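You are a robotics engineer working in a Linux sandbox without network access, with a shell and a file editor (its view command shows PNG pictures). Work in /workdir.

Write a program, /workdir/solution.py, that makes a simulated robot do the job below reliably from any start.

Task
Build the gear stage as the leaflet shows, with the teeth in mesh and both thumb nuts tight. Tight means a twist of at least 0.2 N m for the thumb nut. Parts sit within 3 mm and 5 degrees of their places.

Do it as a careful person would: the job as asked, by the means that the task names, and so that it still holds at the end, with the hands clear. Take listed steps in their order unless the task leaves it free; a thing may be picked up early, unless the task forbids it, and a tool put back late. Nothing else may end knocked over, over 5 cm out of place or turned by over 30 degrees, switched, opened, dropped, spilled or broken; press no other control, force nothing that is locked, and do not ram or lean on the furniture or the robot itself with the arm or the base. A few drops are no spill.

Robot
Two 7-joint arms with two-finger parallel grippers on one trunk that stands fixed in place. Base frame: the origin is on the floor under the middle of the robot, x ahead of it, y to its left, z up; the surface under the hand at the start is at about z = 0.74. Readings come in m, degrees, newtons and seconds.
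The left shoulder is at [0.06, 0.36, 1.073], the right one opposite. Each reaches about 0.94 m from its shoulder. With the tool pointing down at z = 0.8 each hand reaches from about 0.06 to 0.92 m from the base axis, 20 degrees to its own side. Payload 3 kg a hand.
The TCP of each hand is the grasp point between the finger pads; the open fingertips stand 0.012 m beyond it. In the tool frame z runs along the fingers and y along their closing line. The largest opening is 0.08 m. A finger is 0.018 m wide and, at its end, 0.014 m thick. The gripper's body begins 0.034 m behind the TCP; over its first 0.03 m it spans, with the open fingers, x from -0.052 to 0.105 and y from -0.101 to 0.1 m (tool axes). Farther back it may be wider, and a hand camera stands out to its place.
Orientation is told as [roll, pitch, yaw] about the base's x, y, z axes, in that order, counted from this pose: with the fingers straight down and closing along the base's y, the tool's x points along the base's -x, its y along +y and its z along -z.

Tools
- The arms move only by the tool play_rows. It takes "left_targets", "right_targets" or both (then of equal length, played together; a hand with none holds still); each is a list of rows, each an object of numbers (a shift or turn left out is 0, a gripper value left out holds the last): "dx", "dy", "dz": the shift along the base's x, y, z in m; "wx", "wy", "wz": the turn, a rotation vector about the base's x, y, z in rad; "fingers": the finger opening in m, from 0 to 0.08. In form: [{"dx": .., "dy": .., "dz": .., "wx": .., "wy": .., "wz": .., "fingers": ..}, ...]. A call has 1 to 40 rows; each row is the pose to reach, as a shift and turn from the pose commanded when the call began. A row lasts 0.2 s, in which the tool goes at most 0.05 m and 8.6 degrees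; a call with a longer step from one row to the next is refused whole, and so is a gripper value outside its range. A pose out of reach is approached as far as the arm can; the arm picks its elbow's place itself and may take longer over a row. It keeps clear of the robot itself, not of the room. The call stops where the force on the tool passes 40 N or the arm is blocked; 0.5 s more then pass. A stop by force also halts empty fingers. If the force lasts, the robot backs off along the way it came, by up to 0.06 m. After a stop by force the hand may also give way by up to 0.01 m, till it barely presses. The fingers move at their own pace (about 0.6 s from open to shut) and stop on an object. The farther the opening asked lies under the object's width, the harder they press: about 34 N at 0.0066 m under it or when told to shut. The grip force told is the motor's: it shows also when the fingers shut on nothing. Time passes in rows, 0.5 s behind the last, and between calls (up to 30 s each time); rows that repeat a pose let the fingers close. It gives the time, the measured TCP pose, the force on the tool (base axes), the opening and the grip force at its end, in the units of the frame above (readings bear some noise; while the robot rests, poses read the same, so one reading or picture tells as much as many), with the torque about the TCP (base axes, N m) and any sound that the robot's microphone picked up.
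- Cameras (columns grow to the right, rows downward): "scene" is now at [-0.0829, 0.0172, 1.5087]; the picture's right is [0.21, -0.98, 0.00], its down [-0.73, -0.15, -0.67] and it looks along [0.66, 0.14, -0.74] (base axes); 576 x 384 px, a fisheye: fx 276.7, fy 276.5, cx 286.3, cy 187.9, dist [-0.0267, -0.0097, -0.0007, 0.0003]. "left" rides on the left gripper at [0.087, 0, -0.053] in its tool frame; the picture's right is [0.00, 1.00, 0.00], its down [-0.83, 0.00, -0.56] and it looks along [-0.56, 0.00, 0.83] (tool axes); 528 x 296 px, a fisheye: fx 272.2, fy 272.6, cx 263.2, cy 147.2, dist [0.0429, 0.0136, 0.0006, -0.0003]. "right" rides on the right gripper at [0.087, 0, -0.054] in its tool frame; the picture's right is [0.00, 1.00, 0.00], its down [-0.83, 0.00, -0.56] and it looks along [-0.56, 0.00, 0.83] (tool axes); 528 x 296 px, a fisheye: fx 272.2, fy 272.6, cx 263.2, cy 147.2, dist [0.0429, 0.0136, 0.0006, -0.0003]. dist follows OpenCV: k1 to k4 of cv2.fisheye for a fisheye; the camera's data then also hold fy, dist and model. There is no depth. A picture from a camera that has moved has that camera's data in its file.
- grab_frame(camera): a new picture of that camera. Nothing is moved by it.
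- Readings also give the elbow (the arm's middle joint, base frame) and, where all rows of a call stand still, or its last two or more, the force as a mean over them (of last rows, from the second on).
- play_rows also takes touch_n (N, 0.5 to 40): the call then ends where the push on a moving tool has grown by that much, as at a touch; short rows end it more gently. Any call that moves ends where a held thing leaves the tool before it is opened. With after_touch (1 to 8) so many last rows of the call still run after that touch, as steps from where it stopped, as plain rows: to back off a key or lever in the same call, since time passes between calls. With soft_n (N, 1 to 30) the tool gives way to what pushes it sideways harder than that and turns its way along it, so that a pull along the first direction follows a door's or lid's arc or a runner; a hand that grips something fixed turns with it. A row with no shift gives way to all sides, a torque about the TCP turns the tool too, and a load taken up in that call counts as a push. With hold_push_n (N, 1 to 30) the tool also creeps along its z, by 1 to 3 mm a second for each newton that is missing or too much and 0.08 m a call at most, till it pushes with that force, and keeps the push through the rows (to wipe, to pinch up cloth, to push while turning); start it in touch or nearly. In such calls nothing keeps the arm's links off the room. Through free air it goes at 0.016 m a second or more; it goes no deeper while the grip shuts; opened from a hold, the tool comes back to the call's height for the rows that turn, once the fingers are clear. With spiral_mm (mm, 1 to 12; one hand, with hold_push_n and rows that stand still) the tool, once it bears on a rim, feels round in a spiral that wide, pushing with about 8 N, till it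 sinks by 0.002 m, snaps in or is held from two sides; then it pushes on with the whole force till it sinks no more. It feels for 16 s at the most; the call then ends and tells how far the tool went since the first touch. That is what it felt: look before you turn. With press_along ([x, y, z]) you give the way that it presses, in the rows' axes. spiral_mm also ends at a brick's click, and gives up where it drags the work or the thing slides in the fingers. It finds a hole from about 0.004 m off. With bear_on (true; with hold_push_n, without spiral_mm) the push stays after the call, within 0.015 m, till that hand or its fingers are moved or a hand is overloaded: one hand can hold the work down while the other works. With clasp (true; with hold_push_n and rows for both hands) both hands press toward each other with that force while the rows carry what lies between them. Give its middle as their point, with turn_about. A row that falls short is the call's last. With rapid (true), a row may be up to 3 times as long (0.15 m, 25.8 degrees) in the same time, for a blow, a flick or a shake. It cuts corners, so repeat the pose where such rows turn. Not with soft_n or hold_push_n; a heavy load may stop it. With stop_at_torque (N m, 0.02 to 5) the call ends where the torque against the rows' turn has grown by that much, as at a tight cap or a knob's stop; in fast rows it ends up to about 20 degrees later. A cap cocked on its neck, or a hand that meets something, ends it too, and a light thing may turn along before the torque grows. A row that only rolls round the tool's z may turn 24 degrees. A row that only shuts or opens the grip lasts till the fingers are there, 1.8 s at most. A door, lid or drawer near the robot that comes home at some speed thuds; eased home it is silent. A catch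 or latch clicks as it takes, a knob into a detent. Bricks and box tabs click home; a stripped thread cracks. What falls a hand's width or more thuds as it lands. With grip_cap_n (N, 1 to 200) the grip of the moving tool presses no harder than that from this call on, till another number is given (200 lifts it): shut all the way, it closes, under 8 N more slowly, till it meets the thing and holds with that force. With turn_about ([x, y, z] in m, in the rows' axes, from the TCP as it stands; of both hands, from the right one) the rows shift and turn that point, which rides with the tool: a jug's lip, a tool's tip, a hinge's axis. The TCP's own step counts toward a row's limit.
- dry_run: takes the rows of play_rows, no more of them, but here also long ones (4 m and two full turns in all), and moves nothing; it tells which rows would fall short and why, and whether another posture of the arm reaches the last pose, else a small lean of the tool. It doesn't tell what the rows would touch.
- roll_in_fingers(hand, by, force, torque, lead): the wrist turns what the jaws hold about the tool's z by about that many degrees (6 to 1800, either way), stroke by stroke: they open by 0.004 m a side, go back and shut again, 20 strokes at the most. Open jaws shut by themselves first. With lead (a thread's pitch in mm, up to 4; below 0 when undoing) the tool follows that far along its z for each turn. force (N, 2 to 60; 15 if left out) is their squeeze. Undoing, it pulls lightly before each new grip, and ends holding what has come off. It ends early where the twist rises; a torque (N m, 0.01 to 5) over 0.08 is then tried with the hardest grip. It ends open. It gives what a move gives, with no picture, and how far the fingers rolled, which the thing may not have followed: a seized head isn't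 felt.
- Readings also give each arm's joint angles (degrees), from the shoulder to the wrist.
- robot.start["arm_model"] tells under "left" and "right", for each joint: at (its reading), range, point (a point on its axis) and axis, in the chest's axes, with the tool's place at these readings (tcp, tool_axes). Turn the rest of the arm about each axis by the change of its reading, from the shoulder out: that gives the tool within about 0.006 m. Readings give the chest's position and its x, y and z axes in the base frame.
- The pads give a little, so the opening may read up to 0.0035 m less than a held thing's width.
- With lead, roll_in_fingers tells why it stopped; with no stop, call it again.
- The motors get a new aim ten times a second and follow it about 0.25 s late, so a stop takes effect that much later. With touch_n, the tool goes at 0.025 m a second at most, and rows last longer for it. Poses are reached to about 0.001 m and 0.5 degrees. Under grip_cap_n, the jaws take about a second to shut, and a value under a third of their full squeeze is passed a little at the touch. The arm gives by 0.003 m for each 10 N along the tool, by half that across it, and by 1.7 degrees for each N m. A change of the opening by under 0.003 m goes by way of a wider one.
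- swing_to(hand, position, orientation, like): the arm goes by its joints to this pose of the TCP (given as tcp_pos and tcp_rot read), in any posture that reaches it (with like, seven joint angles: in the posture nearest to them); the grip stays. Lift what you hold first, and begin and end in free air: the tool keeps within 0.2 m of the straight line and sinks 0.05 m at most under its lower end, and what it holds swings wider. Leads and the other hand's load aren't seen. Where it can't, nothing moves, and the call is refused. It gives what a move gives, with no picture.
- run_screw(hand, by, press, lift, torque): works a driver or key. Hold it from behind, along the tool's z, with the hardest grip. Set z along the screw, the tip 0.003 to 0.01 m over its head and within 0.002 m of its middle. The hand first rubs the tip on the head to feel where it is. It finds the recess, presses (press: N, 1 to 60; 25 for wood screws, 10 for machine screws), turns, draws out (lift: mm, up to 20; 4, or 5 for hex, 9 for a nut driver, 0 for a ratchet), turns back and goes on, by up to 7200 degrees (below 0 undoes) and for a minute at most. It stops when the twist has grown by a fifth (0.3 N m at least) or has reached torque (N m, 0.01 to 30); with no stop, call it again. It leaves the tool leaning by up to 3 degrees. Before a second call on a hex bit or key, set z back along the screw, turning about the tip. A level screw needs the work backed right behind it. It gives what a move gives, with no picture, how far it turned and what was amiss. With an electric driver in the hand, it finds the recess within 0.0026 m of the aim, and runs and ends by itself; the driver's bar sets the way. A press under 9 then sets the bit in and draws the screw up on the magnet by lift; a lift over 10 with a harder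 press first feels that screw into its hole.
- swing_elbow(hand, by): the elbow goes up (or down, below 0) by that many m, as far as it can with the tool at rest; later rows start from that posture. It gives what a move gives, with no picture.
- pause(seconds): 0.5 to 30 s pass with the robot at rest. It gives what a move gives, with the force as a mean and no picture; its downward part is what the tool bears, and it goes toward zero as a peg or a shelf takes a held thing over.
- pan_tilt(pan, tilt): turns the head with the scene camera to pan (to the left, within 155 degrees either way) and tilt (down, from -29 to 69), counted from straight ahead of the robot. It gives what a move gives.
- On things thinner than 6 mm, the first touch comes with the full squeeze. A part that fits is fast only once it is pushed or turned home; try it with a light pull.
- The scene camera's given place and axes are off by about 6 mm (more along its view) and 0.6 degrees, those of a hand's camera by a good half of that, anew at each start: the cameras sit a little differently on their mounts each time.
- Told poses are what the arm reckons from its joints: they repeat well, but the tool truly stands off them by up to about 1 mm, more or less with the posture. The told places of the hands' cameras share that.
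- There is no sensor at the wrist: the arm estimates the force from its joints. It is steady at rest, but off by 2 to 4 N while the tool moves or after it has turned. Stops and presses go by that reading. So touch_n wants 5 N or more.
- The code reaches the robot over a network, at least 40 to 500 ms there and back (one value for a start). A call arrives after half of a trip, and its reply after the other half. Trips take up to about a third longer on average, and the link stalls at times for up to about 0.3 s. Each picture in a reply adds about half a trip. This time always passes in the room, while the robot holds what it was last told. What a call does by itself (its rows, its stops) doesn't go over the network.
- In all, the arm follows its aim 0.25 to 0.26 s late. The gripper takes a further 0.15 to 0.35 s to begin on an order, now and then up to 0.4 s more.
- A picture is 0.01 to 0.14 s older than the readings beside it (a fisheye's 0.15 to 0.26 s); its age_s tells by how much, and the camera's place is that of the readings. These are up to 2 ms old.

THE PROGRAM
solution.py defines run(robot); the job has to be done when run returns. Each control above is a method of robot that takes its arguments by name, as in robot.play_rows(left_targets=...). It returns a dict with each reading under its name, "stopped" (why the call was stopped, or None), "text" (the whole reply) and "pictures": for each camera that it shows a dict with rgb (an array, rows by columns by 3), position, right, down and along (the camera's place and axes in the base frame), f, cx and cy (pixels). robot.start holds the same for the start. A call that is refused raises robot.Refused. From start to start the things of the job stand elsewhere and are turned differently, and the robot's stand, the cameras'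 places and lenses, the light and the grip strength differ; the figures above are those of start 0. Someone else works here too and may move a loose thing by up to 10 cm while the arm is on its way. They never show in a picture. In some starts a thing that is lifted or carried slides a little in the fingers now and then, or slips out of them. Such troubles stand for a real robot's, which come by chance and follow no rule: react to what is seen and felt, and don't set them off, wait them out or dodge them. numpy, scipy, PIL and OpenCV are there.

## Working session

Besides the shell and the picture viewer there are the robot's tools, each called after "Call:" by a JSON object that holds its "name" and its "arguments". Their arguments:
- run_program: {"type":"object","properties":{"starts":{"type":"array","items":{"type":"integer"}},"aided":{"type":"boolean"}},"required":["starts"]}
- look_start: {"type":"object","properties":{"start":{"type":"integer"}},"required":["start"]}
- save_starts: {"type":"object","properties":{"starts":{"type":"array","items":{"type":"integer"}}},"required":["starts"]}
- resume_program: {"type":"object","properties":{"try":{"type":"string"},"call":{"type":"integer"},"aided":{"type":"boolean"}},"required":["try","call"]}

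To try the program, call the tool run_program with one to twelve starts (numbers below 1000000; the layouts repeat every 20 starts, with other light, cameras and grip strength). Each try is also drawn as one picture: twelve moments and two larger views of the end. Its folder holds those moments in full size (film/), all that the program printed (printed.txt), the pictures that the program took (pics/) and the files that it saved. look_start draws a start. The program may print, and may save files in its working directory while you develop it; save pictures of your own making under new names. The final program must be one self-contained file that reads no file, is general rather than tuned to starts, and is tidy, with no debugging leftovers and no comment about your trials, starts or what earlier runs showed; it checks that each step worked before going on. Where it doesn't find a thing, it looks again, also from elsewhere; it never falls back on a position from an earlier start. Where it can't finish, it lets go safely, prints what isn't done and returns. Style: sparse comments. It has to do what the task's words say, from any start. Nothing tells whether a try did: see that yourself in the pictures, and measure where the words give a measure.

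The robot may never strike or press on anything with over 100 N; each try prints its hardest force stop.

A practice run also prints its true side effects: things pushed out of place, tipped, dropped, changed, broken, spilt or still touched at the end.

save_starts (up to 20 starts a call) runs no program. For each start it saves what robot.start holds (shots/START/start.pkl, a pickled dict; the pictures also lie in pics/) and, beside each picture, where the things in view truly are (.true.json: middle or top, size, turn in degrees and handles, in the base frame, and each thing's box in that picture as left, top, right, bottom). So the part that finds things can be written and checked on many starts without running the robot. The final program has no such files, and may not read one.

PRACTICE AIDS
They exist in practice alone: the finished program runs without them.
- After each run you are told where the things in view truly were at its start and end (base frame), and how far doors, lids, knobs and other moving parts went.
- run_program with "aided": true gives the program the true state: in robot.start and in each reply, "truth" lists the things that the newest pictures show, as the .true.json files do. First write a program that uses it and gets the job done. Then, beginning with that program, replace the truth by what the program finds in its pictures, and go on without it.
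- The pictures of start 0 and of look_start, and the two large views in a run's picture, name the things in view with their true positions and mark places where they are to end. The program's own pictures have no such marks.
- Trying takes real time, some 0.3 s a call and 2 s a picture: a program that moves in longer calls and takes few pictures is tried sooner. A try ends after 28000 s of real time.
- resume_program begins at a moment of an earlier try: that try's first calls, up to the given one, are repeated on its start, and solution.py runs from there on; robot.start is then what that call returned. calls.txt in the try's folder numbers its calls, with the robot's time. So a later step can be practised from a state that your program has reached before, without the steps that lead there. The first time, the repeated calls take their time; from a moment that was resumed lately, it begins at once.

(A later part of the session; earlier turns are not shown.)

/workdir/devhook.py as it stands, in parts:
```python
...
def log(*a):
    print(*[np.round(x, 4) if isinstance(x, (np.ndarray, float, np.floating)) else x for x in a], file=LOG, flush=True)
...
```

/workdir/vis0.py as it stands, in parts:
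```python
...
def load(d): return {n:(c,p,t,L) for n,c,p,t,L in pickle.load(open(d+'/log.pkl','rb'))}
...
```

```bash
cd /workdir && ls runs runs/011_start44 && sed -n 222,245p runs/011_start44/calls.txt | cut -c1-260 && grep -n "#2[23][0-9] " runs/011_start44/log.txt | cut -c1-330
```

```text
runs:
002_start1
004_start0
005_start0
006_start5
007_start5
008_start20
008_start22
009_start21
009_start23
009_start24
009_start25
009_start26
009_start27
009_start28
009_start29
009_start30
010_start31
010_start32
010_start33
010_start34
010_start35
010_start36
010_start37
010_start38
010_start39
011_start44

runs/011_start44:
calls.txt
film
film.png
log.pkl
log.txt
pics
printed.txt
solution.py
222 440.2 s play_rows
223 441.6 s play_rows
224 443.6 s play_rows
225 445.8 s play_rows
226 446.1 s grab_frame
227 447.7 s play_rows
228 449.8 s play_rows
229 450.1 s grab_frame
230 455.5 s play_rows
231 456.9 s play_rows
232 458.3 s play_rows
233 459.3 s play_rows
234 512.6 s roll_in_fingers
235 575.0 s roll_in_fingers
236 636.5 s roll_in_fingers
237 699.6 s roll_in_fingers
238 760.9 s roll_in_fingers
239 762.1 s play_rows
240 767.4 s play_rows
241 771.0 s play_rows
242 774.6 s play_rows
243 774.9 s grab_frame
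244 778.5 s play_rows
245 778.8 s grab_frame
343:   #220 t436 l  [0.3258, -0.1775, 0.8351] [-0.2, -0.1, -15.2] 0.0395 [1.4, -2.0, 1.7] q3 18.2 left joints allow a turn about the tool's z of: [290.0, -110.0]
344:   #221 t437 l  [0.3254, -0.1775, 0.7944] [-0.2, -0.1, -15.2] 0.0395 [1.9, -2.6, 2.4] q3 17.5 left joints allow a turn about the tool's z of: [290.0, -110.0]
345:   #222 t440 l {'touch_n': 8} [0.3257, -0.1777, 0.7641] [-0.2, -0.1, -15.2] 0.0395 [-1.2, 1.0, 0.3] q3 15.8 left joints allow a turn about the tool's z of: [300.0, -110.0]
346:   #223 t442 l  [0.3257, -0.1777, 0.7644] [-0.2, -0.1, -15.2] 0.0248 [-1.2, 1.2, 0.8] q3 15.8 left joints allow a turn about the tool's z of: [300.0, -110.0]
347:   #224 t444 l  [0.3258, -0.1766, 0.8668] [-0.2, 0.0, -15.2] 0.0248 [-0.6, 0.5, -1.6] q3 20.8 left joints allow a turn about the tool's z of: [290.0, -100.0]
348:   #225 t446 l  [0.4034, -0.1685, 0.8688] [-0.2, -0.1, -15.2] 0.0248 [-0.5, 0.5, -1.5] q3 19.0 left joints allow a turn about the tool's z of: [290.0, -110.0]
349:   #226 pic 63 left
352:   #227 t448 l  [0.4032, -0.1686, 0.8546] [-0.2, -0.1, -15.2] 0.0248 [0.0, 1.0, -0.9] q3 18.4 left joints allow a turn about the tool's z of: [290.0, -110.0]
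353:   #228 t450 l {'touch_n': 8} [0.4035, -0.169, 0.8467] [-0.3, -0.2, -15.2] 0.0248 [-0.3, -0.9, -0.6] q3 18.1 left joints allow a turn about the tool's z of: [290.0, -110.0] | stopped in row 7 (left hand): the force on the tool changed by as much as was asked; the commanded pose now lies on the row's line, as far along as the
354:   #229 pic 64 left
356:   #230 t456 l {'hold_push_n': 10, 'spiral_mm': 4, 'press_along': [0, 0, -1]} [0.4039, -0.1679, 0.8411] [-0.3, 0.3, -15.3] 0.0248 [-0.3, -0.3, -0.5] q3 18.0 left joints allow a turn about the tool's z of: [290.0, -110.0] | the left tool went since the first touch: [0.0001, 0.0008, -0.005] | stopped in row 3 (left hand): it s
357:   #231 t457 l {'touch_n': 8} [0.4039, -0.1679, 0.8411] [-0.3, 0.3, -15.2] 0.0248 [0.3, -0.3, -0.5] q3 18.0 left joints allow a turn about the tool's z of: [290.0, -110.0] | stopped in row 2 (left hand): the force on the tool changed by as much as was asked; the commanded pose now lies on the row's line, as far along as the 
358:   #232 t458 l  [0.4038, -0.1679, 0.8411] [-0.3, 0.3, -15.3] 0.0357 [0.1, -0.5, -0.2] q3 18.0 left joints allow a turn about the tool's z of: [290.0, -110.0]
359:   #233 t459 l  [0.4038, -0.1679, 0.8401] [-0.3, 0.3, -15.2] 0.0357 [0.4, -0.3, -0.2] q3 18.0 left joints allow a turn about the tool's z of: [290.0, -110.0]
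360:   #234 t513 l {'hand': 'left', 'by': 900, 'force': 15, 'torque': 0.35, 'lead': 1.25} [0.4056, -0.1683, 0.8398] [-0.4, -0.3, 164.4] 0.039 [-2.3, 3.6, -3.3] q3 41.7 fingers rolled: 900.0 | strokes: 6
361:   #235 t575 l {'hand': 'left', 'by': 900, 'force': 15, 'torque': 0.35, 'lead': 1.25} [0.404, -0.1684, 0.8394] [-1.2, -0.7, 163.8] 0.039 [-2.6, 3.3, -3.6] q3 40.4 fingers rolled: 900.0 | strokes: 6
362:   #236 t636 l {'hand': 'left', 'by': 900, 'force': 15, 'torque': 0.35, 'lead': 1.25} [0.4041, -0.1676, 0.8411] [0.7, -1.3, 84.0] 0.039 [-1.7, 2.2, -2.1] q3 52.2 fingers rolled: 800.0 | strokes: 7
363:   #237 t700 l {'hand': 'left', 'by': 900, 'force': 15, 'torque': 0.35, 'lead': 1.25} [0.4054, -0.1682, 0.8441] [0.9, -1.8, 84.1] 0.0387 [-2.7, 2.9, -1.2] q3 52.2 fingers rolled: 900.0 | strokes: 6
364:   #238 t761 l {'hand': 'left', 'by': 900, 'force': 15, 'torque': 0.35, 'lead': 1.25} [0.4054, -0.1686, 0.844] [1.4, -2.0, 83.5] 0.0387 [-1.2, 2.4, -2.7] q3 52.2 fingers rolled: 900.0 | strokes: 6
366:   #239 t762 l  [0.4047, -0.1685, 0.8654] [1.2, -1.9, 83.6] 0.0387 [-1.3, 2.4, -2.1] q3 53.9 left joints allow a turn about the tool's z of: [20.0, -360.0]
```

```bash
cd /workdir && python3 -c "
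import pickle,numpy as np
P,M=pickle.load(open('runs/011_start44/log.pkl','rb'))
for i in (63,64,65,66):
    print(P[i][0],[t for t in P[i][3] if 'nut' in t['name']])
print(P[65][4])
"; cat runs/007_start5/printed.txt | tail -40 | cut -c1-400; tail -30 runs/011_start44/printed.txt | cut -c1-300
```

```text
226 [{'name': 'thumb nut', 'centre': [0.404, -0.169, 0.861], 'size': [0.026, 0.026, 0.016], 'yaw': -180.0, 'tilt': 0, 'foot_top_z': [0.853, 0.87]}, {'name': 'thumb nut', 'centre': [0.572, -0.22, 0.757], 'size': [0.026, 0.026, 0.016], 'yaw': -7.0, 'tilt': 0, 'foot_top_z': [0.749, 0.765]}]
229 [{'name': 'thumb nut', 'centre': [0.404, -0.169, 0.839], 'size': [0.026, 0.026, 0.016], 'yaw': -180.0, 'tilt': 0, 'foot_top_z': [0.831, 0.847]}, {'name': 'thumb nut', 'centre': [0.572, -0.22, 0.757], 'size': [0.026, 0.026, 0.016], 'yaw': -7.0, 'tilt': 0, 'foot_top_z': [0.749, 0.765]}]
243 [{'name': 'thumb nut', 'centre': [0.404, -0.168, 0.826], 'size': [0.026, 0.026, 0.016], 'yaw': 163.0, 'tilt': 0, 'foot_top_z': [0.818, 0.834]}, {'name': 'thumb nut', 'centre': [0.572, -0.22, 0.757], 'size': [0.026, 0.026, 0.016], 'yaw': -7.0, 'tilt': 0, 'foot_top_z': [0.749, 0.765]}]
245 [{'name': 'thumb nut', 'centre': [0.404, -0.168, 0.826], 'size': [0.026, 0.026, 0.016], 'yaw': 163.0, 'tilt': 0, 'foot_top_z': [0.818, 0.834]}, {'name': 'thumb nut', 'centre': [0.572, -0.22, 0.757], 'size': [0.026, 0.026, 0.016], 'yaw': -7.0, 'tilt': 0, 'foot_top_z': [0.749, 0.765]}]
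{'stopped': None, 't': 774.6, 'left_tcp_pos': [0.4199, 0.621, 1.0399], 'left_tcp_rot': [-0.4, 0.0, 0.1], 'left_ft_force': [-0.4, 0.9, -1.1], 'left_ft_torque': [-0.14, 0.11, -0.18], 'left_opening': 0.0387, 'left_grasp_force': 0.0, 'left_joint angles': [-92.0, -25.9, 53.0, 139.4, 24.2, 59.6, -54.8], 'left_elbow': [0.1289, 0.269, 1.3789], 'right_tcp_pos': [0.5669, -0.2204, 0.8476], 'right_tcp_rot': [0.2, 0.0, -0.2], 'right_ft_force': [-7.0, -1.2, -5.6], 'right_ft_torque': [-0.12, -0.49, -0.39], 'right_opening': 0.08, 'right_grasp_force': 0.0, 'right_joint angles': [-103.2, -36.6, 120.3, 128.8, 49.9, 42.6, -18.1], 'right_elbow': [0.18, -0.16, 1.3019], "right joints allow a turn about the tool's z of": [150.0, -210.0], 'chest position': [0.0001, -0.0001, 1.073], 'chest axes': [[1.0, 0.0001, 0.0], [-0.0001, 1.0, 0.0], [0.0, 0.0, 1.0]], 'head pan, tilt': [1.6, 47.8]}
9.0 l [0.54  0.19  0.802] -> [0.5398, 0.1899, 0.8016] [-0.2, 0.1, -89.8] F [1.9, -0.2, 1.2] T [0.08, 0.09, 0.05] op 0.0088 39.7  
16.5 l [ 0.405 -0.022  0.815] -> [0.4051, -0.0224, 0.8156] [0.0, 0.0, -89.9] F [-0.1, -0.9, 0.3] T [-0.07, 0.04, 0.04] op 0.0088 40.1  
pick None
25.9 l [0.54  0.24  0.802] -> [0.5397, 0.2402, 0.8021] [0.1, 0.0, -89.9] F [-0.2, 0.3, -1.0] T [-0.02, 0.03, 0.1] op 0.0088 40.0  
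33.5 l [0.405 0.02  0.815] -> [0.4052, 0.0202, 0.816] [0.0, 0.1, -89.9] F [-2.4, 0.6, 1.6] T [0.04, -0.16, 0.14] op 0.0088 39.7  
pick None
43.1 l [0.54  0.29  0.802] -> [0.5395, 0.2898, 0.8019] [0.1, 0.0, -89.9] F [0.5, 1.3, 1.1] T [-0.09, -0.09, 0.01] op 0.0088 40.0  
50.7 l [0.405 0.062 0.815] -> [0.405, 0.0621, 0.8158] [0.0, 0.0, -89.8] F [0.9, 1.3, -1.7] T [-0.14, 0.04, 0.16] op 0.0088 40.1 stopped in row 5 (left hand): the force on the tool changed by as much as was asked; the commanded pose now lies on the row's line, as far along as the tool got 
pick pinion
62.0 l [0.691 0.282 0.753] -> [0.6909, 0.2823, 0.753] [0.1, 0.0, -89.9] F [0.2, 0.8, -0.1] T [-0.04, 0.0, 0.02] op 0.0301 40.2  
71.7 l [0.405 0.062 0.789] -> [0.4053, 0.062, 0.7898] [0.1, 0.0, -89.9] F [0.7, 0.6, 0.0] T [0.08, 0.1, 0.09] op 0.0301 39.7 stopped in row 11 (left hand): the force on the tool changed by as much as was asked; the commanded pose now lies on the row's line, as far along as the tool got 
pick sp1
83.2 l [0.489 0.158 0.762] -> [0.489, 0.158, 0.7616] [-0.1, 0.1, -0.3] F [-1.4, 3.0, 0.2] T [-0.43, -0.09, 0.03] op 0.0161 40.1  
93.0 l [ 0.405 -0.022  0.789] -> [0.4048, -0.0217, 0.7892] [-0.1, 0.1, -89.8] F [-2.0, 2.4, 1.8] T [-0.12, 0.07, 0.03] op 0.0161 40.7  
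pick double
105.0 l [0.42  0.305 0.773] -> [0.4203, 0.3054, 0.7727] [-0.1, 0.1, -89.8] F [-1.8, -0.5, -0.6] T [-0.05, -0.07, 0.05] op 0.0301 39.8  
113.8 l [0.405 0.02  0.8  ] -> [0.4047, 0.02, 0.8006] [-0.1, 0.2, -90.1] F [-1.7, 1.9, 4.1] T [-0.29, -0.21, -0.1] op 0.0301 39.9  
pick out
128.5 r [ 0.577 -0.291  0.773] -> [0.5771, -0.2907, 0.7727] [0.0, 0.3, 89.9] F [5.0, -2.8, -1.1] T [-0.03, 0.62, -0.05] op 0.022 40.4  
136.8 r [ 0.405 -0.022  0.811] -> [0.4055, -0.022, 0.8118] [0.0, 0.2, 89.9] F [0.3, 1.3, 1.2] T [-0.05, 0.1, -0.02] op 0.022 39.5  
pick sp2
148.2 r [ 0.482 -0.127  0.762] -> [0.4817, -0.127, 0.7617] [0.2, 0.1, 0.2] F [-3.1, 1.1, 1.7] T [0.2, -0.54, -0.14] op 0.0171 40.3  
157.2 r [0.405 0.02  0.81 ] -> [0.4051, 0.0208, 0.8105] [0.1, 0.0, 90.2] F [0.1, -0.2, 1.4] T [-0.1, 0.04, -0.05] op 0.0171 40.3  
pick long
170.8 l [0.33  0.31  0.767] -> [0.3298, 0.3101, 0.7668] [-0.1, 0.2, -90.1] F [-1.0, 0.7, 1.3] T [0.06, -0.11, 0.04] op 0.0168 39.3  
179.3 l [0.405 0.062 0.804] -> [0.4051, 0.0626, 0.8043] [-0.1, 0.1, -90.1] F [0.0, -0.4, -0.1] T [0.0, 0.0, 0.07] op 0.0168 39.5  
pick bar
190.3 l [0.535 0.02  0.771] -> [0.5351, 0.0203, 0.7707] [-0.1, 0.1, -90.1] F [0.2, 0.2, 2.2] T [-0.14, -0.06, 0.08] op 0.0276 40.7  
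197.5 l [0.405 0.02  0.819] -> [0.405, 0.0201, 0.8198] [-0.1, 0.1, -90.1] F [-0.6, 0.1, 0.7] T [-0.21, -0.07, -0.04] op 0.0276 40.2  
pick nut
211.2 r [ 0.322 -0.189  0.763] -> [0.3222, -0.1894, 0.7627] [0.0, 0.1, 89.9] F [0.9, -0.2, 1.2] T [-0.11, 0.23, 0.08] op 0.0248 39.6  
218.8 r [ 0.405 -0.068  0.832] -> [0.4046, -0.0683, 0.839] [0.0, 0.1, 90.0] F [0.5, 0.1, 0.0] T [-0.08, 0.11, -0.14] op 0.0248 40.3 stopped in row 7 (right hand): the force on the tool changed by as much as was asked; the commanded pose now lies on the row's line, as far along as the tool got 
288.7 r  -> [0.405, -0.0678, 0.8353] [-0.3, -0.1, -90.5] F [-5.8, 3.1, 2.3] T [-0.11, -0.96, -0.34] op 0.0388 0.0  ['fingers rolled: 1080.0', 'strokes: 7']
[{'name': 'thumb nut', 'centre': [0.405, -0.068, 0.83], 'size': [0.026, 0.026, 0.016], 'yaw': 75.0, 'tilt': 0, 'foot_top_z': [0.822, 0.838]}, {'name': 'thumb nut', 'centre': [0.568, -0.138, 0.757], 'size': [0.026, 0.026, 0.016], 'yaw': 127.0, 'tilt': 0, 'foot_top_z': [0.749, 0.765]}]
356.3 r  -> [0.405, -0.0681, 0.8334] [-0.4, 0.3, -101.0] F [-5.2, 3.2, 2.9] T [-0.01, -0.82, -0.27] op 0.0388 0.0  ['fingers rolled: 910.0', 'strokes: 6']
[{'name': 'thumb nut', 'centre': [0.405, -0.068, 0.827], 'size': [0.026, 0.026, 0.016], 'yaw': -116.0, 'tilt': 0, 'foot_top_z': [0.819, 0.835]}, {'name': 'thumb nut', 'centre': [0.568, -0.138, 0.757], 'size': [0.026, 0.026, 0.016], 'yaw': 127.0, 'tilt': 0, 'foot_top_z': [0.749, 0.765]}]
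385.0 r  -> [0.4052, -0.0686, 0.8329] [0.0, 0.5, -74.6] F [-5.4, 1.9, 1.5] T [-0.05, -0.7, -0.22] op 0.0399 0.2 the twist at the wrist rose to the torque asked for ['fingers rolled: 159.0', 'strokes: 3']
[{'name': 'thumb nut', 'centre': [0.405, -0.068, 0.826], 'size': [0.026, 0.026, 0.016], 'yaw': 60.0, 'tilt': 0, 'foot_top_z': [0.818, 0.834]}, {'name': 'thumb nut', 'centre': [0.568, -0.138, 0.757], 'size': [0.026, 0.026, 0.016], 'yaw': 127.0, 'tilt': 0, 'foot_top_z': [0.749, 0.765]}]
445.6 r  -> [0.4049, -0.0676, 0.8344] [-0.1, 1.2, -105.0] F [-6.1, 2.3, 3.2] T [0.03, -0.88, -0.33] op 0.0388 0.1  ['fingers rolled: 750.0', 'strokes: 5']
[{'name': 'thumb nut', 'centre': [0.405, -0.068, 0.826], 'size': [0.026, 0.026, 0.016], 'yaw': 59.0, 'tilt': 0, 'foot_top_z': [0.818, 0.834]}, {'name': 'thumb nut', 'centre': [0.568, -0.138, 0.757], 'size': [0.026, 0.026, 0.016], 'yaw': 127.0, 'tilt': 0, 'foot_top_z': [0.749, 0.765]}]
nut: the nut does not get tight
nut: the nut stops 9 mm above its place
nut: the nut stops 9 mm above its place
nut: the nut is not in the fingers
nut: the nut is not in the fingers
nut: the nut stops 10 mm above its place
Not done: the nut would not go in its place.
t 1021 calls 348 pics 91 cpu 53 mem 486
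```

```bash
cd /workdir && cat > nut1.py <<'EOF'
import numpy as np
def run(robot):
    side='left'
    def show(tag,r):
        ex=[l for l in r['text'].split('\n') if not l.startswith(('t:','left_','right_','chest','head','left joints'))]
        print(tag,'t',r['t'],r[side+'_tcp_pos'],r[side+'_tcp_rot'],'op',r[side+'_opening'],r[side+'_grasp_force'],'F',r[side+'_ft_force'],'T',r[side+'_ft_torque'],' | '.join(ex)[:150])
    def nut():
        T=robot.grab_frame(camera=side)['truth']
        n=[t for t in T if 'nut' in t['name'] and t['centre'][2]>0.8]
        print('    nut',[(t['centre'],t['yaw']) for t in n],[(t['centre'],t['yaw']) for t in T if 'plate' in t['name']])
    def turn(deg,step=20,lead=0,**k):
        n=int(np.ceil(abs(deg)/step)); rows=[dict(wz=float(-np.radians(deg*(i+1)/n)),dz=-lead*1e-3*deg*(i+1)/n/360) for i in range(n)]
        return robot.play_rows(left_targets=rows,**k)
    def grip(o,**k): return robot.play_rows(left_targets=[dict(fingers=o)],**k)
    nut()
    show('back',turn(-60))
    for s in range(8):
        show('grip',grip(0.0))
        show('turn',turn(280,lead=1.25,stop_at_torque=0.5))
        r=grip(0.036); show('open',r)
        nut()
        yaw=r[side+'_tcp_rot'][2]
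        back=(45-yaw)%360
        show('back',turn(-back))
EOF
cp nut1.py solution.py
```

```text
(no output)
```

Call:
{"name": "resume_program", "arguments": {"try": "011_start44", "call": 233, "aided": true}}

```text
start 44: the program ran to its end; ended at 553 s after 42 calls; force stops 0; side effects: none; picture: runs/012_start44/film.png
truly, at the start (base frame, m): axle pin middle [0.54, 0.09, 0.778], turned -90.0 degrees; axle pin middle [0.54, 0.14, 0.778], turned -90.0 degrees; axle pin middle [0.54, 0.19, 0.778], turned -90.0 degrees; brass pinion middle [0.432, -0.242, 0.754], turned -80.0 degrees; double gear middle [0.448, 0.251, 0.757], turned 164.0 degrees; output gear middle [0.48, -0.418, 0.756], turned -19.0 degrees; short spacer middle [0.285, -0.128, 0.745], turned 63.0 degrees; short spacer middle [0.492, -0.181, 0.754], turned 102.0 degrees; long spacer middle [0.627, 0.183, 0.751], turned 68.0 degrees; bridge bar middle [0.535, -0.08, 0.765], turned -90.0 degrees; thumb nut middle [0.327, -0.177, 0.757], turned -179.0 degrees; thumb nut middle [0.572, -0.22, 0.757], turned -7.0 degrees; gear stage leaflet middle [0.725, -0.202, 0.873], turned -88.0 degrees; gear plate middle [0.405, -0.08, 0.79], turned -90.0 degrees; gear kit board middle [0.455, -0.08, 0.754], turned -90.0 degrees
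truly, at the end (base frame, m): axle pin middle [0.405, -0.038, 0.792], turned -91.0 degrees; axle pin middle [0.404, -0.08, 0.792], turned -118.0 degrees; axle pin middle [0.404, -0.123, 0.792], turned -91.0 degrees; brass pinion middle [0.404, -0.038, 0.782], turned -92.0 degrees; double gear middle [0.404, -0.08, 0.787], turned 166.0 degrees; output gear middle [0.404, -0.123, 0.798], turned -14.0 degrees; long spacer middle [0.404, -0.038, 0.798], turned 67.0 degrees; bridge bar middle [0.404, -0.081, 0.814], turned -91.0 degrees; thumb nut middle [0.404, -0.168, 0.826], turned 161.0 degrees; thumb nut middle [0.572, -0.22, 0.757], turned -7.0 degrees; gear plate middle [0.404, -0.08, 0.79], turned -90.0 degrees; gear kit board middle [0.455, -0.08, 0.754], turned -90.0 degrees; gear stage leaflet middle [0.725, -0.202, 0.873], turned -88.0 degrees
8363] [-0.1, 0.5, 124.6] op 0.0357 0.0 F [-0.6, 3.4, -5.1] T [-0.51, -0.05, 0.34] 
    nut [([0.404, -0.168, 0.83], 139.0)] [([0.404, -0.08, 0.79], -90.0)]
back t 507.7 [0.4045, -0.1677, 0.8368] [-0.2, 0.4, 45.4] op 0.0357 0.1 F [2.9, 0.1, 0.1] T [0.0, 0.4, 0.03] 
grip t 509.0 [0.4041, -0.1681, 0.8366] [-0.2, 0.4, 45.4] op 0.0255 23.0 F [2.5, -0.6, -0.5] T [0.12, 0.39, 0.1] 
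turn t 513.0 [0.4044, -0.1681, 0.8362] [-0.1, 0.5, 125.1] op 0.0255 22.8 F [-2.6, 4.2, -2.1] T [-0.7, -0.08, 0.15] 
open t 514.6 [0.4044, -0.1679, 0.8353] [-0.1, 0.5, 125.1] op 0.0365 0.0 F [-2.6, 3.3, -4.8] T [-0.59, -0.07, 0.23] 
    nut [([0.404, -0.168, 0.829], -141.0)] [([0.404, -0.08, 0.79], -90.0)]
back t 518.7 [0.4045, -0.1683, 0.8359] [-0.2, 0.5, 45.6] op 0.0365 0.1 F [0.2, 1.1, -0.1] T [-0.18, -0.04, 0.02] 
grip t 520.1 [0.4039, -0.1683, 0.8358] [0.0, 0.4, 45.1] op 0.0253 23.1 F [-0.5, 1.7, 0.0] T [-0.14, 0.0, 0.13] 
turn t 523.7 [0.4044, -0.1682, 0.8355] [-0.3, 0.6, 124.9] op 0.0253 22.9 F [-3.7, 5.4, -1.1] T [-0.58, -0.08, 0.02] 
open t 525.3 [0.4045, -0.1682, 0.8343] [-0.3, 0.6, 125.1] op 0.0362 0.2 F [-3.8, 3.2, -4.1] T [-0.54, -0.12, 0.02] 
    nut [([0.404, -0.168, 0.828], -61.0)] [([0.404, -0.08, 0.79], -90.0)]
back t 529.4 [0.4041, -0.1679, 0.8344] [-0.2, 0.5, 45.7] op 0.0362 0.1 F [-0.8, -1.5, -0.4] T [0.24, -0.1, -0.06] 
grip t 530.8 [0.4041, -0.1681, 0.8344] [-0.2, 0.4, 45.2] op 0.0248 22.9 F [-0.2, -1.2, 0.0] T [0.2, -0.02, -0.11] 
turn t 534.8 [0.4044, -0.168, 0.8341] [-0.3, 0.5, 124.8] op 0.0248 23.0 F [-3.5, 5.3, -2.9] T [-1.03, -0.24, 0.2] 
open t 536.2 [0.404, -0.1682, 0.833] [-0.2, 0.5, 124.8] op 0.0357 0.0 F [-4.2, 5.2, -5.1] T [-0.98, -0.29, 0.22] 
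    nut [([0.404, -0.168, 0.827], 19.0)] [([0.404, -0.08, 0.79], -90.0)]
back t 540.5 [0.404, -0.1687, 0.833] [-0.2, 0.6, 45.4] op 0.0357 0.0 F [-1.2, 1.4, 1.2] T [-0.16, -0.07, -0.05] 
grip t 541.9 [0.4038, -0.1683, 0.833] [-0.2, 0.6, 45.4] op 0.0255 23.1 F [-2.5, 1.9, 1.1] T [-0.09, -0.09, -0.02] 
turn t 547.0 [0.404, -0.1683, 0.8329] [0.1, 0.5, 137.5] op 0.0253 23.0 F [-0.9, 4.2, -5.9] T [-0.92, 0.0, 0.23] stopped in row 14 (left hand): the torque grew by the amount asked; the commanded pose is now the measured one
open t 548.4 [0.4041, -0.1683, 0.833] [0.1, 0.5, 137.8] op 0.0362 0.1 F [-1.1, 4.8, -6.0] T [-0.95, -0.01, 0.23] 
    nut [([0.404, -0.168, 0.826], 161.0)] [([0.404, -0.08, 0.79], -90.0)]
back t 552.4 [0.4043, -0.1677, 0.8328] [0.0, 0.5, 45.4] op 0.0362 0.0 F [2.1, 0.2, -1.1] T [0.04, 0.04, 0.05]
```

```bash
cd /workdir && cat runs/012_start44/printed.txt | cut -c1-260
```

```text
    nut [([0.405, -0.168, 0.833], -180.0)] [([0.405, -0.08, 0.79], -90.0)]
back t 461.1 [0.4044, -0.1676, 0.8404] [-0.1, 0.5, 45.1] op 0.0357 0.0 F [-0.1, -0.1, 2.0] T [0.08, -0.06, -0.2] 
grip t 462.5 [0.4045, -0.1681, 0.8404] [-0.1, 0.5, 44.6] op 0.0248 23.2 F [0.3, -2.2, 1.7] T [0.1, -0.07, -0.19] 
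turn t 466.5 [0.405, -0.168, 0.8401] [-0.2, 0.6, 124.8] op 0.0248 22.9 F [2.2, 3.4, -0.6] T [-0.69, 0.13, 0.31] 
open t 468.7 [0.405, -0.168, 0.8401] [-0.1, 0.6, 124.4] op 0.0357 0.2 F [-0.6, 3.3, -3.2] T [-0.67, 0.2, 0.34] 
    nut [([0.404, -0.168, 0.832], -100.0)] [([0.405, -0.08, 0.79], -90.0)]
back t 472.9 [0.4043, -0.1683, 0.8399] [-0.2, 0.5, 45.9] op 0.0357 0.0 F [1.3, -0.8, 0.2] T [0.23, 0.31, 0.11] 
grip t 474.3 [0.4043, -0.1683, 0.8394] [-0.1, 0.5, 45.5] op 0.0255 23.0 F [1.6, -2.1, 0.5] T [0.3, 0.34, 0.1] 
turn t 478.0 [0.405, -0.1684, 0.8394] [-0.1, 0.5, 124.9] op 0.0255 23.0 F [0.5, 5.7, -2.7] T [-0.92, -0.36, 0.06] 
open t 479.9 [0.4039, -0.1685, 0.8383] [-0.1, 0.6, 125.4] op 0.0365 0.0 F [-2.5, 5.6, -5.0] T [-0.9, -0.25, 0.05] 
    nut [([0.404, -0.168, 0.831], -20.0)] [([0.405, -0.08, 0.79], -90.0)]
back t 484.0 [0.4041, -0.1677, 0.8383] [-0.1, 0.6, 45.3] op 0.0365 0.1 F [0.5, 1.0, -0.6] T [-0.24, -0.11, -0.06] 
grip t 485.4 [0.4042, -0.1681, 0.8383] [-0.1, 0.6, 44.9] op 0.0255 23.3 F [0.2, 1.3, -0.6] T [-0.27, -0.14, -0.03] 
turn t 489.5 [0.4044, -0.168, 0.838] [-0.3, 0.5, 124.6] op 0.0255 22.8 F [-2.5, 2.7, -2.6] T [-0.54, -0.11, 0.07] 
open t 490.9 [0.4045, -0.1681, 0.837] [-0.3, 0.5, 125.1] op 0.0365 0.0 F [-2.5, 3.2, -5.2] T [-0.56, -0.17, 0.07] 
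    nut [([0.404, -0.168, 0.831], 60.0)] [([0.404, -0.08, 0.79], -90.0)]
back t 494.9 [0.4043, -0.1676, 0.8378] [-0.3, 0.6, 45.3] op 0.0365 0.1 F [-1.7, -0.5, 1.3] T [-0.05, -0.16, -0.13] 
grip t 496.4 [0.4043, -0.1677, 0.8375] [-0.3, 0.6, 44.8] op 0.0248 23.4 F [-1.7, -0.4, 0.9] T [-0.07, -0.19, -0.15] 
turn t 501.8 [0.4042, -0.1678, 0.837] [-0.1, 0.5, 124.6] op 0.0248 22.8 F [-0.8, 3.7, -2.8] T [-0.52, -0.08, 0.34] 
open t 503.4 [0.4042, -0.1678, 0.8363] [-0.1, 0.5, 124.6] op 0.0357 0.0 F [-0.6, 3.4, -5.1] T [-0.51, -0.05, 0.34] 
    nut [([0.404, -0.168, 0.83], 139.0)] [([0.404, -0.08, 0.79], -90.0)]
back t 507.7 [0.4045, -0.1677, 0.8368] [-0.2, 0.4, 45.4] op 0.0357 0.1 F [2.9, 0.1, 0.1] T [0.0, 0.4, 0.03] 
grip t 509.0 [0.4041, -0.1681, 0.8366] [-0.2, 0.4, 45.4] op 0.0255 23.0 F [2.5, -0.6, -0.5] T [0.12, 0.39, 0.1] 
turn t 513.0 [0.4044, -0.1681, 0.8362] [-0.1, 0.5, 125.1] op 0.0255 22.8 F [-2.6, 4.2, -2.1] T [-0.7, -0.08, 0.15] 
open t 514.6 [0.4044, -0.1679, 0.8353] [-0.1, 0.5, 125.1] op 0.0365 0.0 F [-2.6, 3.3, -4.8] T [-0.59, -0.07, 0.23] 
    nut [([0.404, -0.168, 0.829], -141.0)] [([0.404, -0.08, 0.79], -90.0)]
back t 518.7 [0.4045, -0.1683, 0.8359] [-0.2, 0.5, 45.6] op 0.0365 0.1 F [0.2, 1.1, -0.1] T [-0.18, -0.04, 0.02] 
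grip t 520.1 [0.4039, -0.1683, 0.8358] [0.0, 0.4, 45.1] op 0.0253 23.1 F [-0.5, 1.7, 0.0] T [-0.14, 0.0, 0.13] 
turn t 523.7 [0.4044, -0.1682, 0.8355] [-0.3, 0.6, 124.9] op 0.0253 22.9 F [-3.7, 5.4, -1.1] T [-0.58, -0.08, 0.02] 
open t 525.3 [0.4045, -0.1682, 0.8343] [-0.3, 0.6, 125.1] op 0.0362 0.2 F [-3.8, 3.2, -4.1] T [-0.54, -0.12, 0.02] 
    nut [([0.404, -0.168, 0.828], -61.0)] [([0.404, -0.08, 0.79], -90.0)]
back t 529.4 [0.4041, -0.1679, 0.8344] [-0.2, 0.5, 45.7] op 0.0362 0.1 F [-0.8, -1.5, -0.4] T [0.24, -0.1, -0.06] 
grip t 530.8 [0.4041, -0.1681, 0.8344] [-0.2, 0.4, 45.2] op 0.0248 22.9 F [-0.2, -1.2, 0.0] T [0.2, -0.02, -0.11] 
turn t 534.8 [0.4044, -0.168, 0.8341] [-0.3, 0.5, 124.8] op 0.0248 23.0 F [-3.5, 5.3, -2.9] T [-1.03, -0.24, 0.2] 
open t 536.2 [0.404, -0.1682, 0.833] [-0.2, 0.5, 124.8] op 0.0357 0.0 F [-4.2, 5.2, -5.1] T [-0.98, -0.29, 0.22] 
    nut [([0.404, -0.168, 0.827], 19.0)] [([0.404, -0.08, 0.79], -90.0)]
back t 540.5 [0.404, -0.1687, 0.833] [-0.2, 0.6, 45.4] op 0.0357 0.0 F [-1.2, 1.4, 1.2] T [-0.16, -0.07, -0.05] 
grip t 541.9 [0.4038, -0.1683, 0.833] [-0.2, 0.6, 45.4] op 0.0255 23.1 F [-2.5, 1.9, 1.1] T [-0.09, -0.09, -0.02] 
turn t 547.0 [0.404, -0.1683, 0.8329] [0.1, 0.5, 137.5] op 0.0253 23.0 F [-0.9, 4.2, -5.9] T [-0.92, 0.0, 0.23] stopped in row 14 (left hand): the torque grew by the amount asked; the commanded pose is now the measured one
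open t 548.4 [0.4041, -0.1683, 0.833] [0.1, 0.5, 137.8] op 0.0362 0.1 F [-1.1, 4.8, -6.0] T [-0.95, -0.01, 0.23] 
    nut [([0.404, -0.168, 0.826], 161.0)] [([0.404, -0.08, 0.79], -90.0)]
back t 552.4 [0.4043, -0.1677, 0.8328] [0.0, 0.5, 45.4] op 0.0362 0.0 F [2.1, 0.2, -1.1] T [0.04, 0.04, 0.05] 
```

```bash
cd /workdir && tail -3 runs/012_start44/calls.txt; python3 - <<'EOF'
import pickle,glob
out=[]
for f in sorted(glob.glob('runs/0[01]*_start*/log.pkl')):
    if '011' in f or '012' in f: continue
    try: L=pickle.load(open(f,'rb'))
    except Exception as e: continue
    g={}
    for name,side,pic,truth,rd in L:
        if name.startswith('heldpin'): g[side]=rd[side+'_grasp_force']
    out.append((f.split('/')[1][4:],g))
print(out)
EOF
cat > nut1.py <<'EOF'
import numpy as np
def run(robot):
    side='left'
    def show(tag,r):
        ex=[l for l in r['text'].split('\n') if not l.startswith(('t:','left_','right_','chest','head','left joints'))]
        print(tag,r[side+'_tcp_rot'][2],r[side+'_grasp_force'],'Tz',r[side+'_ft_torque'][2],' | '.join(ex)[:50],end='; ')
    def nut():
        T=robot.grab_frame(camera=side)['truth']
        n=[t for t in T if 'nut' in t['name'] and t['centre'][2]>0.8]
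        print(' nut',[(t['yaw']) for t in n])
    def turn(deg,step=20,lead=0,**k):
        n=int(np.ceil(abs(deg)/step)); rows=[dict(wz=float(-np.radians(deg*(i+1)/n)),dz=-lead*1e-3*deg*(i+1)/n/360) for i in range(n)]
        return robot.play_rows(left_targets=rows,**k)
    def grip(o,**k): return robot.play_rows(left_targets=[dict(fingers=o)],**k)
    nut()
    for deg,step in ((2,1),(4,1),(8,2),(20,2),(20,5),(40,10),(20,2)):
        print(deg,step,end=': ')
        show('grip',grip(0.0))
        show('turn',turn(deg,step))
        if deg==20: show('pause',robot.pause(seconds=1))
        r=grip(0.036); show('open',r)
        nut()
    show('grip',grip(0.0))
    for i in range(8): show('',turn(1.5))
    show('open',grip(0.036)); nut()
    show('grip',grip(0.0))
    for i in range(12): show('',turn(-1.5))
    show('open',grip(0.036)); nut()
    for k in range(2):
        show('grip',grip(0.0))
        for i in range(12): show('',turn(1.5))
        show('open',grip(0.036)); nut()
EOF
cp nut1.py solution.py
```

```text
273 548.4 s play_rows
274 548.6 s grab_frame
275 552.4 s play_rows
[('start0', {}), ('start0', {}), ('start5', {}), ('start5', {}), ('start20', {'left': 20.8}), ('start22', {'left': 32.7}), ('start21', {'left': 28.6}), ('start23', {'left': 37.1}), ('start24', {'left': 29.5}), ('start25', {'left': 37.3}), ('start26', {'left': 18.7}), ('start27', {'left': 23.8}), ('start28', {'left': 33.0}), ('start29', {'left': 31.4}), ('start30', {'left': 32.6}), ('start31', {'left': 35.8}), ('start32', {'left': 29.3}), ('start33', {'left': 34.8}), ('start34', {'left': 31.8}), ('start35', {'left': 27.2}), ('start36', {'left': 28.5}), ('start37', {'left': 27.3}), ('start38', {'left': 37.8}), ('start39', {'left': 31.8})]
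```

Call:
{"name": "resume_program", "arguments": {"try": "012_start44", "call": 275, "aided": true}}

```text
start 44: the program ran to its end; ended at 654 s after 88 calls; force stops 0; side effects: none; picture: runs/013_start44/film.png
truly, at the start (base frame, m): axle pin middle [0.54, 0.09, 0.778], turned -90.0 degrees; axle pin middle [0.54, 0.14, 0.778], turned -90.0 degrees; axle pin middle [0.54, 0.19, 0.778], turned -90.0 degrees; brass pinion middle [0.432, -0.242, 0.754], turned -80.0 degrees; double gear middle [0.448, 0.251, 0.757], turned 164.0 degrees; output gear middle [0.48, -0.418, 0.756], turned -19.0 degrees; short spacer middle [0.285, -0.128, 0.745], turned 63.0 degrees; short spacer middle [0.492, -0.181, 0.754], turned 102.0 degrees; long spacer middle [0.627, 0.183, 0.751], turned 68.0 degrees; bridge bar middle [0.535, -0.08, 0.765], turned -90.0 degrees; thumb nut middle [0.327, -0.177, 0.757], turned -179.0 degrees; thumb nut middle [0.572, -0.22, 0.757], turned -7.0 degrees; gear stage leaflet middle [0.725, -0.202, 0.873], turned -88.0 degrees; gear plate middle [0.405, -0.08, 0.79], turned -90.0 degrees; gear kit board middle [0.455, -0.08, 0.754], turned -90.0 degrees
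truly, at the end (base frame, m): axle pin middle [0.405, -0.038, 0.792], turned -91.0 degrees; axle pin middle [0.404, -0.08, 0.792], turned -118.0 degrees; axle pin middle [0.404, -0.123, 0.792], turned -91.0 degrees; brass pinion middle [0.405, -0.038, 0.782], turned -92.0 degrees; double gear middle [0.404, -0.08, 0.787], turned 166.0 degrees; output gear middle [0.404, -0.123, 0.798], turned -15.0 degrees; short spacer middle [0.404, -0.081, 0.803], turned 82.0 degrees; bridge bar middle [0.404, -0.081, 0.814], turned -91.0 degrees; thumb nut middle [0.404, -0.168, 0.826], turned 158.0 degrees; thumb nut middle [0.572, -0.22, 0.757], turned -7.0 degrees; gear plate middle [0.404, -0.08, 0.79], turned -91.0 degrees; gear kit board middle [0.455, -0.08, 0.754], turned -90.0 degrees; gear stage leaflet middle [0.725, -0.202, 0.873], turned -88.0 degrees
 nut [161.0]
2 1: grip 44.9 23.5 Tz -0.01 ; turn 43.2 23.2 Tz 0.22 ; open 43.1 0.0 Tz 0.01 ;  nut [161.0]
4 1: grip 43.1 23.2 Tz 0.02 ; turn 39.1 22.7 Tz 0.22 ; open 39.0 0.2 Tz 0.1 ;  nut [161.0]
8 2: grip 39.0 23.3 Tz 0.09 ; turn 31.2 22.8 Tz 0.13 ; open 31.2 0.1 Tz 0.12 ;  nut [161.0]
20 2: grip 31.1 23.4 Tz 0.08 ; turn 11.1 23.3 Tz 0.26 ; pause 10.9 23.0 Tz 0.04 ; open 10.9 0.0 Tz 0.04 ;  nut [160.0]
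20 5: grip 10.9 22.7 Tz 0.02 ; turn -8.8 23.2 Tz 0.25 ; pause -9.0 22.8 Tz 0.13 ; open -9.0 0.0 Tz 0.0 ;  nut [160.0]
40 10: grip -8.9 23.1 Tz 0.01 ; turn -48.9 22.8 Tz 0.19 ; open -49.0 0.0 Tz 0.01 ;  nut [160.0]
20 2: grip -49.0 23.2 Tz 0.08 ; turn -68.4 22.1 Tz 0.47 ; pause -68.6 23.5 Tz 0.46 ; open -69.1 0.1 Tz 0.24 ;  nut [159.0]
grip -69.1 22.9 Tz 0.26 ;  -70.0 22.8 Tz 0.56 ;  -71.4 23.1 Tz 0.49 ;  -72.9 22.7 Tz 0.41 ;  -74.5 22.9 Tz 0.38 ;  -76.2 22.7 Tz 0.37 ;  -77.5 22.8 Tz 0.31 ;  -79.2 22.8 Tz 0.27 ;  -80.4 23.0 Tz 0.21 ; open -81.1 0.1 Tz 0.1 ;  nut [158.0]
grip -81.1 23.4 Tz 0.07 ;  -79.7 22.8 Tz -0.05 ;  -78.2 23.0 Tz -0.01 ;  -76.6 23.5 Tz -0.02 ;  -75.0 23.0 Tz 0.03 ;  -73.9 23.1 Tz 0.05 ;  -72.2 23.0 Tz 0.04 ;  -70.4 22.8 Tz 0.08 ;  -69.0 23.5 Tz 0.1 ;  -67.9 22.8 Tz -0.01 ;  -66.4 22.9 Tz -0.08 ;  -65.0 22.8 Tz -0.13 ;  -63.6 23.0 Tz -0.23 ; open -62.9 0.0 Tz 0.14 ;  nut [160.0]
grip -63.0 22.6 Tz 0.01 ;  -64.2 22.9 Tz 0.28 ;  -65.4 23.5 Tz 0.28 ;  -66.8 23.0 Tz 0.34 ;  -68.5 23.4 Tz 0.22 ;  -69.9 22.7 Tz 0.19 ;  -71.8 23.3 Tz 0.2 ;  -73.0 23.1 Tz 0.19 ;  -74.7 22.9 Tz 0.17 ;  -75.9 23.1 Tz 0.13 ;  -77.7 22.8 Tz 0.19 ;  -79.0 22.8 Tz 0.18 ;  -80.6 23.1 Tz 0.21 ; open -81.2 0.1 Tz 0.03 ;  nut [158.0]
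grip -81.2 23.6 Tz -0.02 ;  -82.0 22.8 Tz 0.18 ;  -83.6 23.1 Tz 0.17 ;  -85.1 23.0 Tz 0.13 ;  -86.9 22.9 Tz 0.11 ;  -88.3 22.9 Tz 0.09 ;  -89.8 23.2 Tz 0.08 ;  -91.5 23.3 Tz 0.19 ;  -92.9 22.6 Tz 0.13 ;  -94.3 23.3 Tz 0.13 ;  -95.6 23.5 Tz 0.19 ;  -97.0 23.3 Tz 0.4 ;  -98.4 22.9 Tz 0.5 ; open -99.1 0.1 Tz 0.21 ;  nut [158.0]
```

```bash
cd /workdir && cat > nut1.py <<'EOF'
import numpy as np
def run(robot):
    side='left'
    def nut():
        T=robot.grab_frame(camera=side)['truth']
        return [t['yaw'] for t in T if 'nut' in t['name'] and t['centre'][2]>0.8][0]
    def turn(deg,step=20,lead=0,**k):
        n=int(np.ceil(abs(deg)/step)); rows=[dict(wz=float(-np.radians(deg*(i+1)/n)),dz=-lead*1e-3*deg*(i+1)/n/360) for i in range(n)]
        return robot.play_rows(left_targets=rows,**k)
    def grip(o,**k): return robot.play_rows(left_targets=[dict(fingers=o)],**k)
    def tz(r): return r['left_ft_torque'][2]
    def stroke(deg,step,back=True,**k):
        grip(0.0); a=turn(deg,step,**k); b=grip(0.036); n=nut()
        if back: turn(-deg)
        s=[l for l in a['text'].split('\n') if 'sound' in l or 'heard' in l or 'crack' in l]
        return '%d:%.2f/%.4f%s'%(n,tz(a)-tz(b),a['left_opening'],s or '')
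    turn(140)
    print('unwind',[stroke(-60,2) for i in range(3)],nut())
    turn(-100)
    print('wind',*[stroke(6,2,False) for i in range(36)])
    turn(-140)
    print('slow',[stroke(70,2) for i in range(2)])
    print('mid',[stroke(120,8) for i in range(2)])
    print('fast',[stroke(120,23) for i in range(2)])
    print('slow',[stroke(70,2) for i in range(2)])
EOF
cp nut1.py solution.py
```

```text
(no output)
```

Call:
{"name": "resume_program", "arguments": {"try": "012_start44", "call": 275, "aided": true}}

```text
start 44: the program ran to its end; ended at 850 s after 203 calls; force stops 0; side effects: none; picture: runs/014_start44/film.png
truly, at the start (base frame, m): axle pin middle [0.54, 0.09, 0.778], turned -90.0 degrees; axle pin middle [0.54, 0.14, 0.778], turned -90.0 degrees; axle pin middle [0.54, 0.19, 0.778], turned -90.0 degrees; brass pinion middle [0.432, -0.242, 0.754], turned -80.0 degrees; double gear middle [0.448, 0.251, 0.757], turned 164.0 degrees; output gear middle [0.48, -0.418, 0.756], turned -19.0 degrees; short spacer middle [0.285, -0.128, 0.745], turned 63.0 degrees; short spacer middle [0.492, -0.181, 0.754], turned 102.0 degrees; long spacer middle [0.627, 0.183, 0.751], turned 68.0 degrees; bridge bar middle [0.535, -0.08, 0.765], turned -90.0 degrees; thumb nut middle [0.327, -0.177, 0.757], turned -179.0 degrees; thumb nut middle [0.572, -0.22, 0.757], turned -7.0 degrees; gear stage leaflet middle [0.725, -0.202, 0.873], turned -88.0 degrees; gear plate middle [0.405, -0.08, 0.79], turned -90.0 degrees; gear kit board middle [0.455, -0.08, 0.754], turned -90.0 degrees
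truly, at the end (base frame, m): axle pin middle [0.405, -0.038, 0.792], turned -91.0 degrees; axle pin middle [0.404, -0.081, 0.792], turned -118.0 degrees; axle pin middle [0.404, -0.123, 0.792], turned -91.0 degrees; brass pinion middle [0.405, -0.038, 0.782], turned -92.0 degrees; double gear middle [0.404, -0.081, 0.787], turned 166.0 degrees; output gear middle [0.404, -0.123, 0.798], turned -15.0 degrees; short spacer middle [0.404, -0.081, 0.803], turned 82.0 degrees; long spacer middle [0.405, -0.038, 0.798], turned 67.0 degrees; bridge bar middle [0.404, -0.081, 0.814], turned -91.0 degrees; thumb nut middle [0.403, -0.169, 0.826], turned 155.0 degrees; thumb nut middle [0.572, -0.22, 0.757], turned -7.0 degrees; gear plate middle [0.404, -0.081, 0.79], turned -91.0 degrees; gear kit board middle [0.455, -0.08, 0.754], turned -90.0 degrees; gear stage leaflet middle [0.725, -0.202, 0.873], turned -88.0 degrees
unwind ['-142:0.01/0.0248', '-81:-0.03/0.0248', '-21:-0.05/0.0248'] -21.0
wind -27:-0.03/0.0255 -33:0.04/0.0255 -39:0.01/0.0255 -45:-0.01/0.0255 -51:0.02/0.0255 -57:-0.02/0.0255 -63:-0.03/0.0255 -69:0.01/0.0255 -75:-0.02/0.0255 -81:-0.01/0.0255 -87:0.00/0.0255 -93:-0.02/0.0255 -99:-0.03/0.0255 -105:-0.02/0.0255 -111:0.02/0.0255 -117:-0.02/0.0255 -123:0.01/0.0255 -129:0.02/0.0255 -135:0.01/0.0255 -141:0.02/0.0255 -147:-0.05/0.0255 -153:-0.05/0.0255 -159:-0.03/0.0255 -165:-0.03/0.0255 -171:0.00/0.0255 -177:0.04/0.0255 177:0.07/0.0255 173:0.10/0.0253 173:0.01/0.0250 170:0.13/0.0250 165:0.24/0.0248 163:0.30/0.0250 162:0.16/0.0255 162:0.15/0.0255 162:0.08/0.0253 162:0.01/0.0250
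slow ['161:0.15/0.0255', '161:0.08/0.0255']
mid ['160:0.21/0.0253', '160:0.22/0.0253']
fast ['158:0.28/0.0250', '156:0.15/0.0248']
slow ['155:0.19/0.0255', '155:0.14/0.0255']
```

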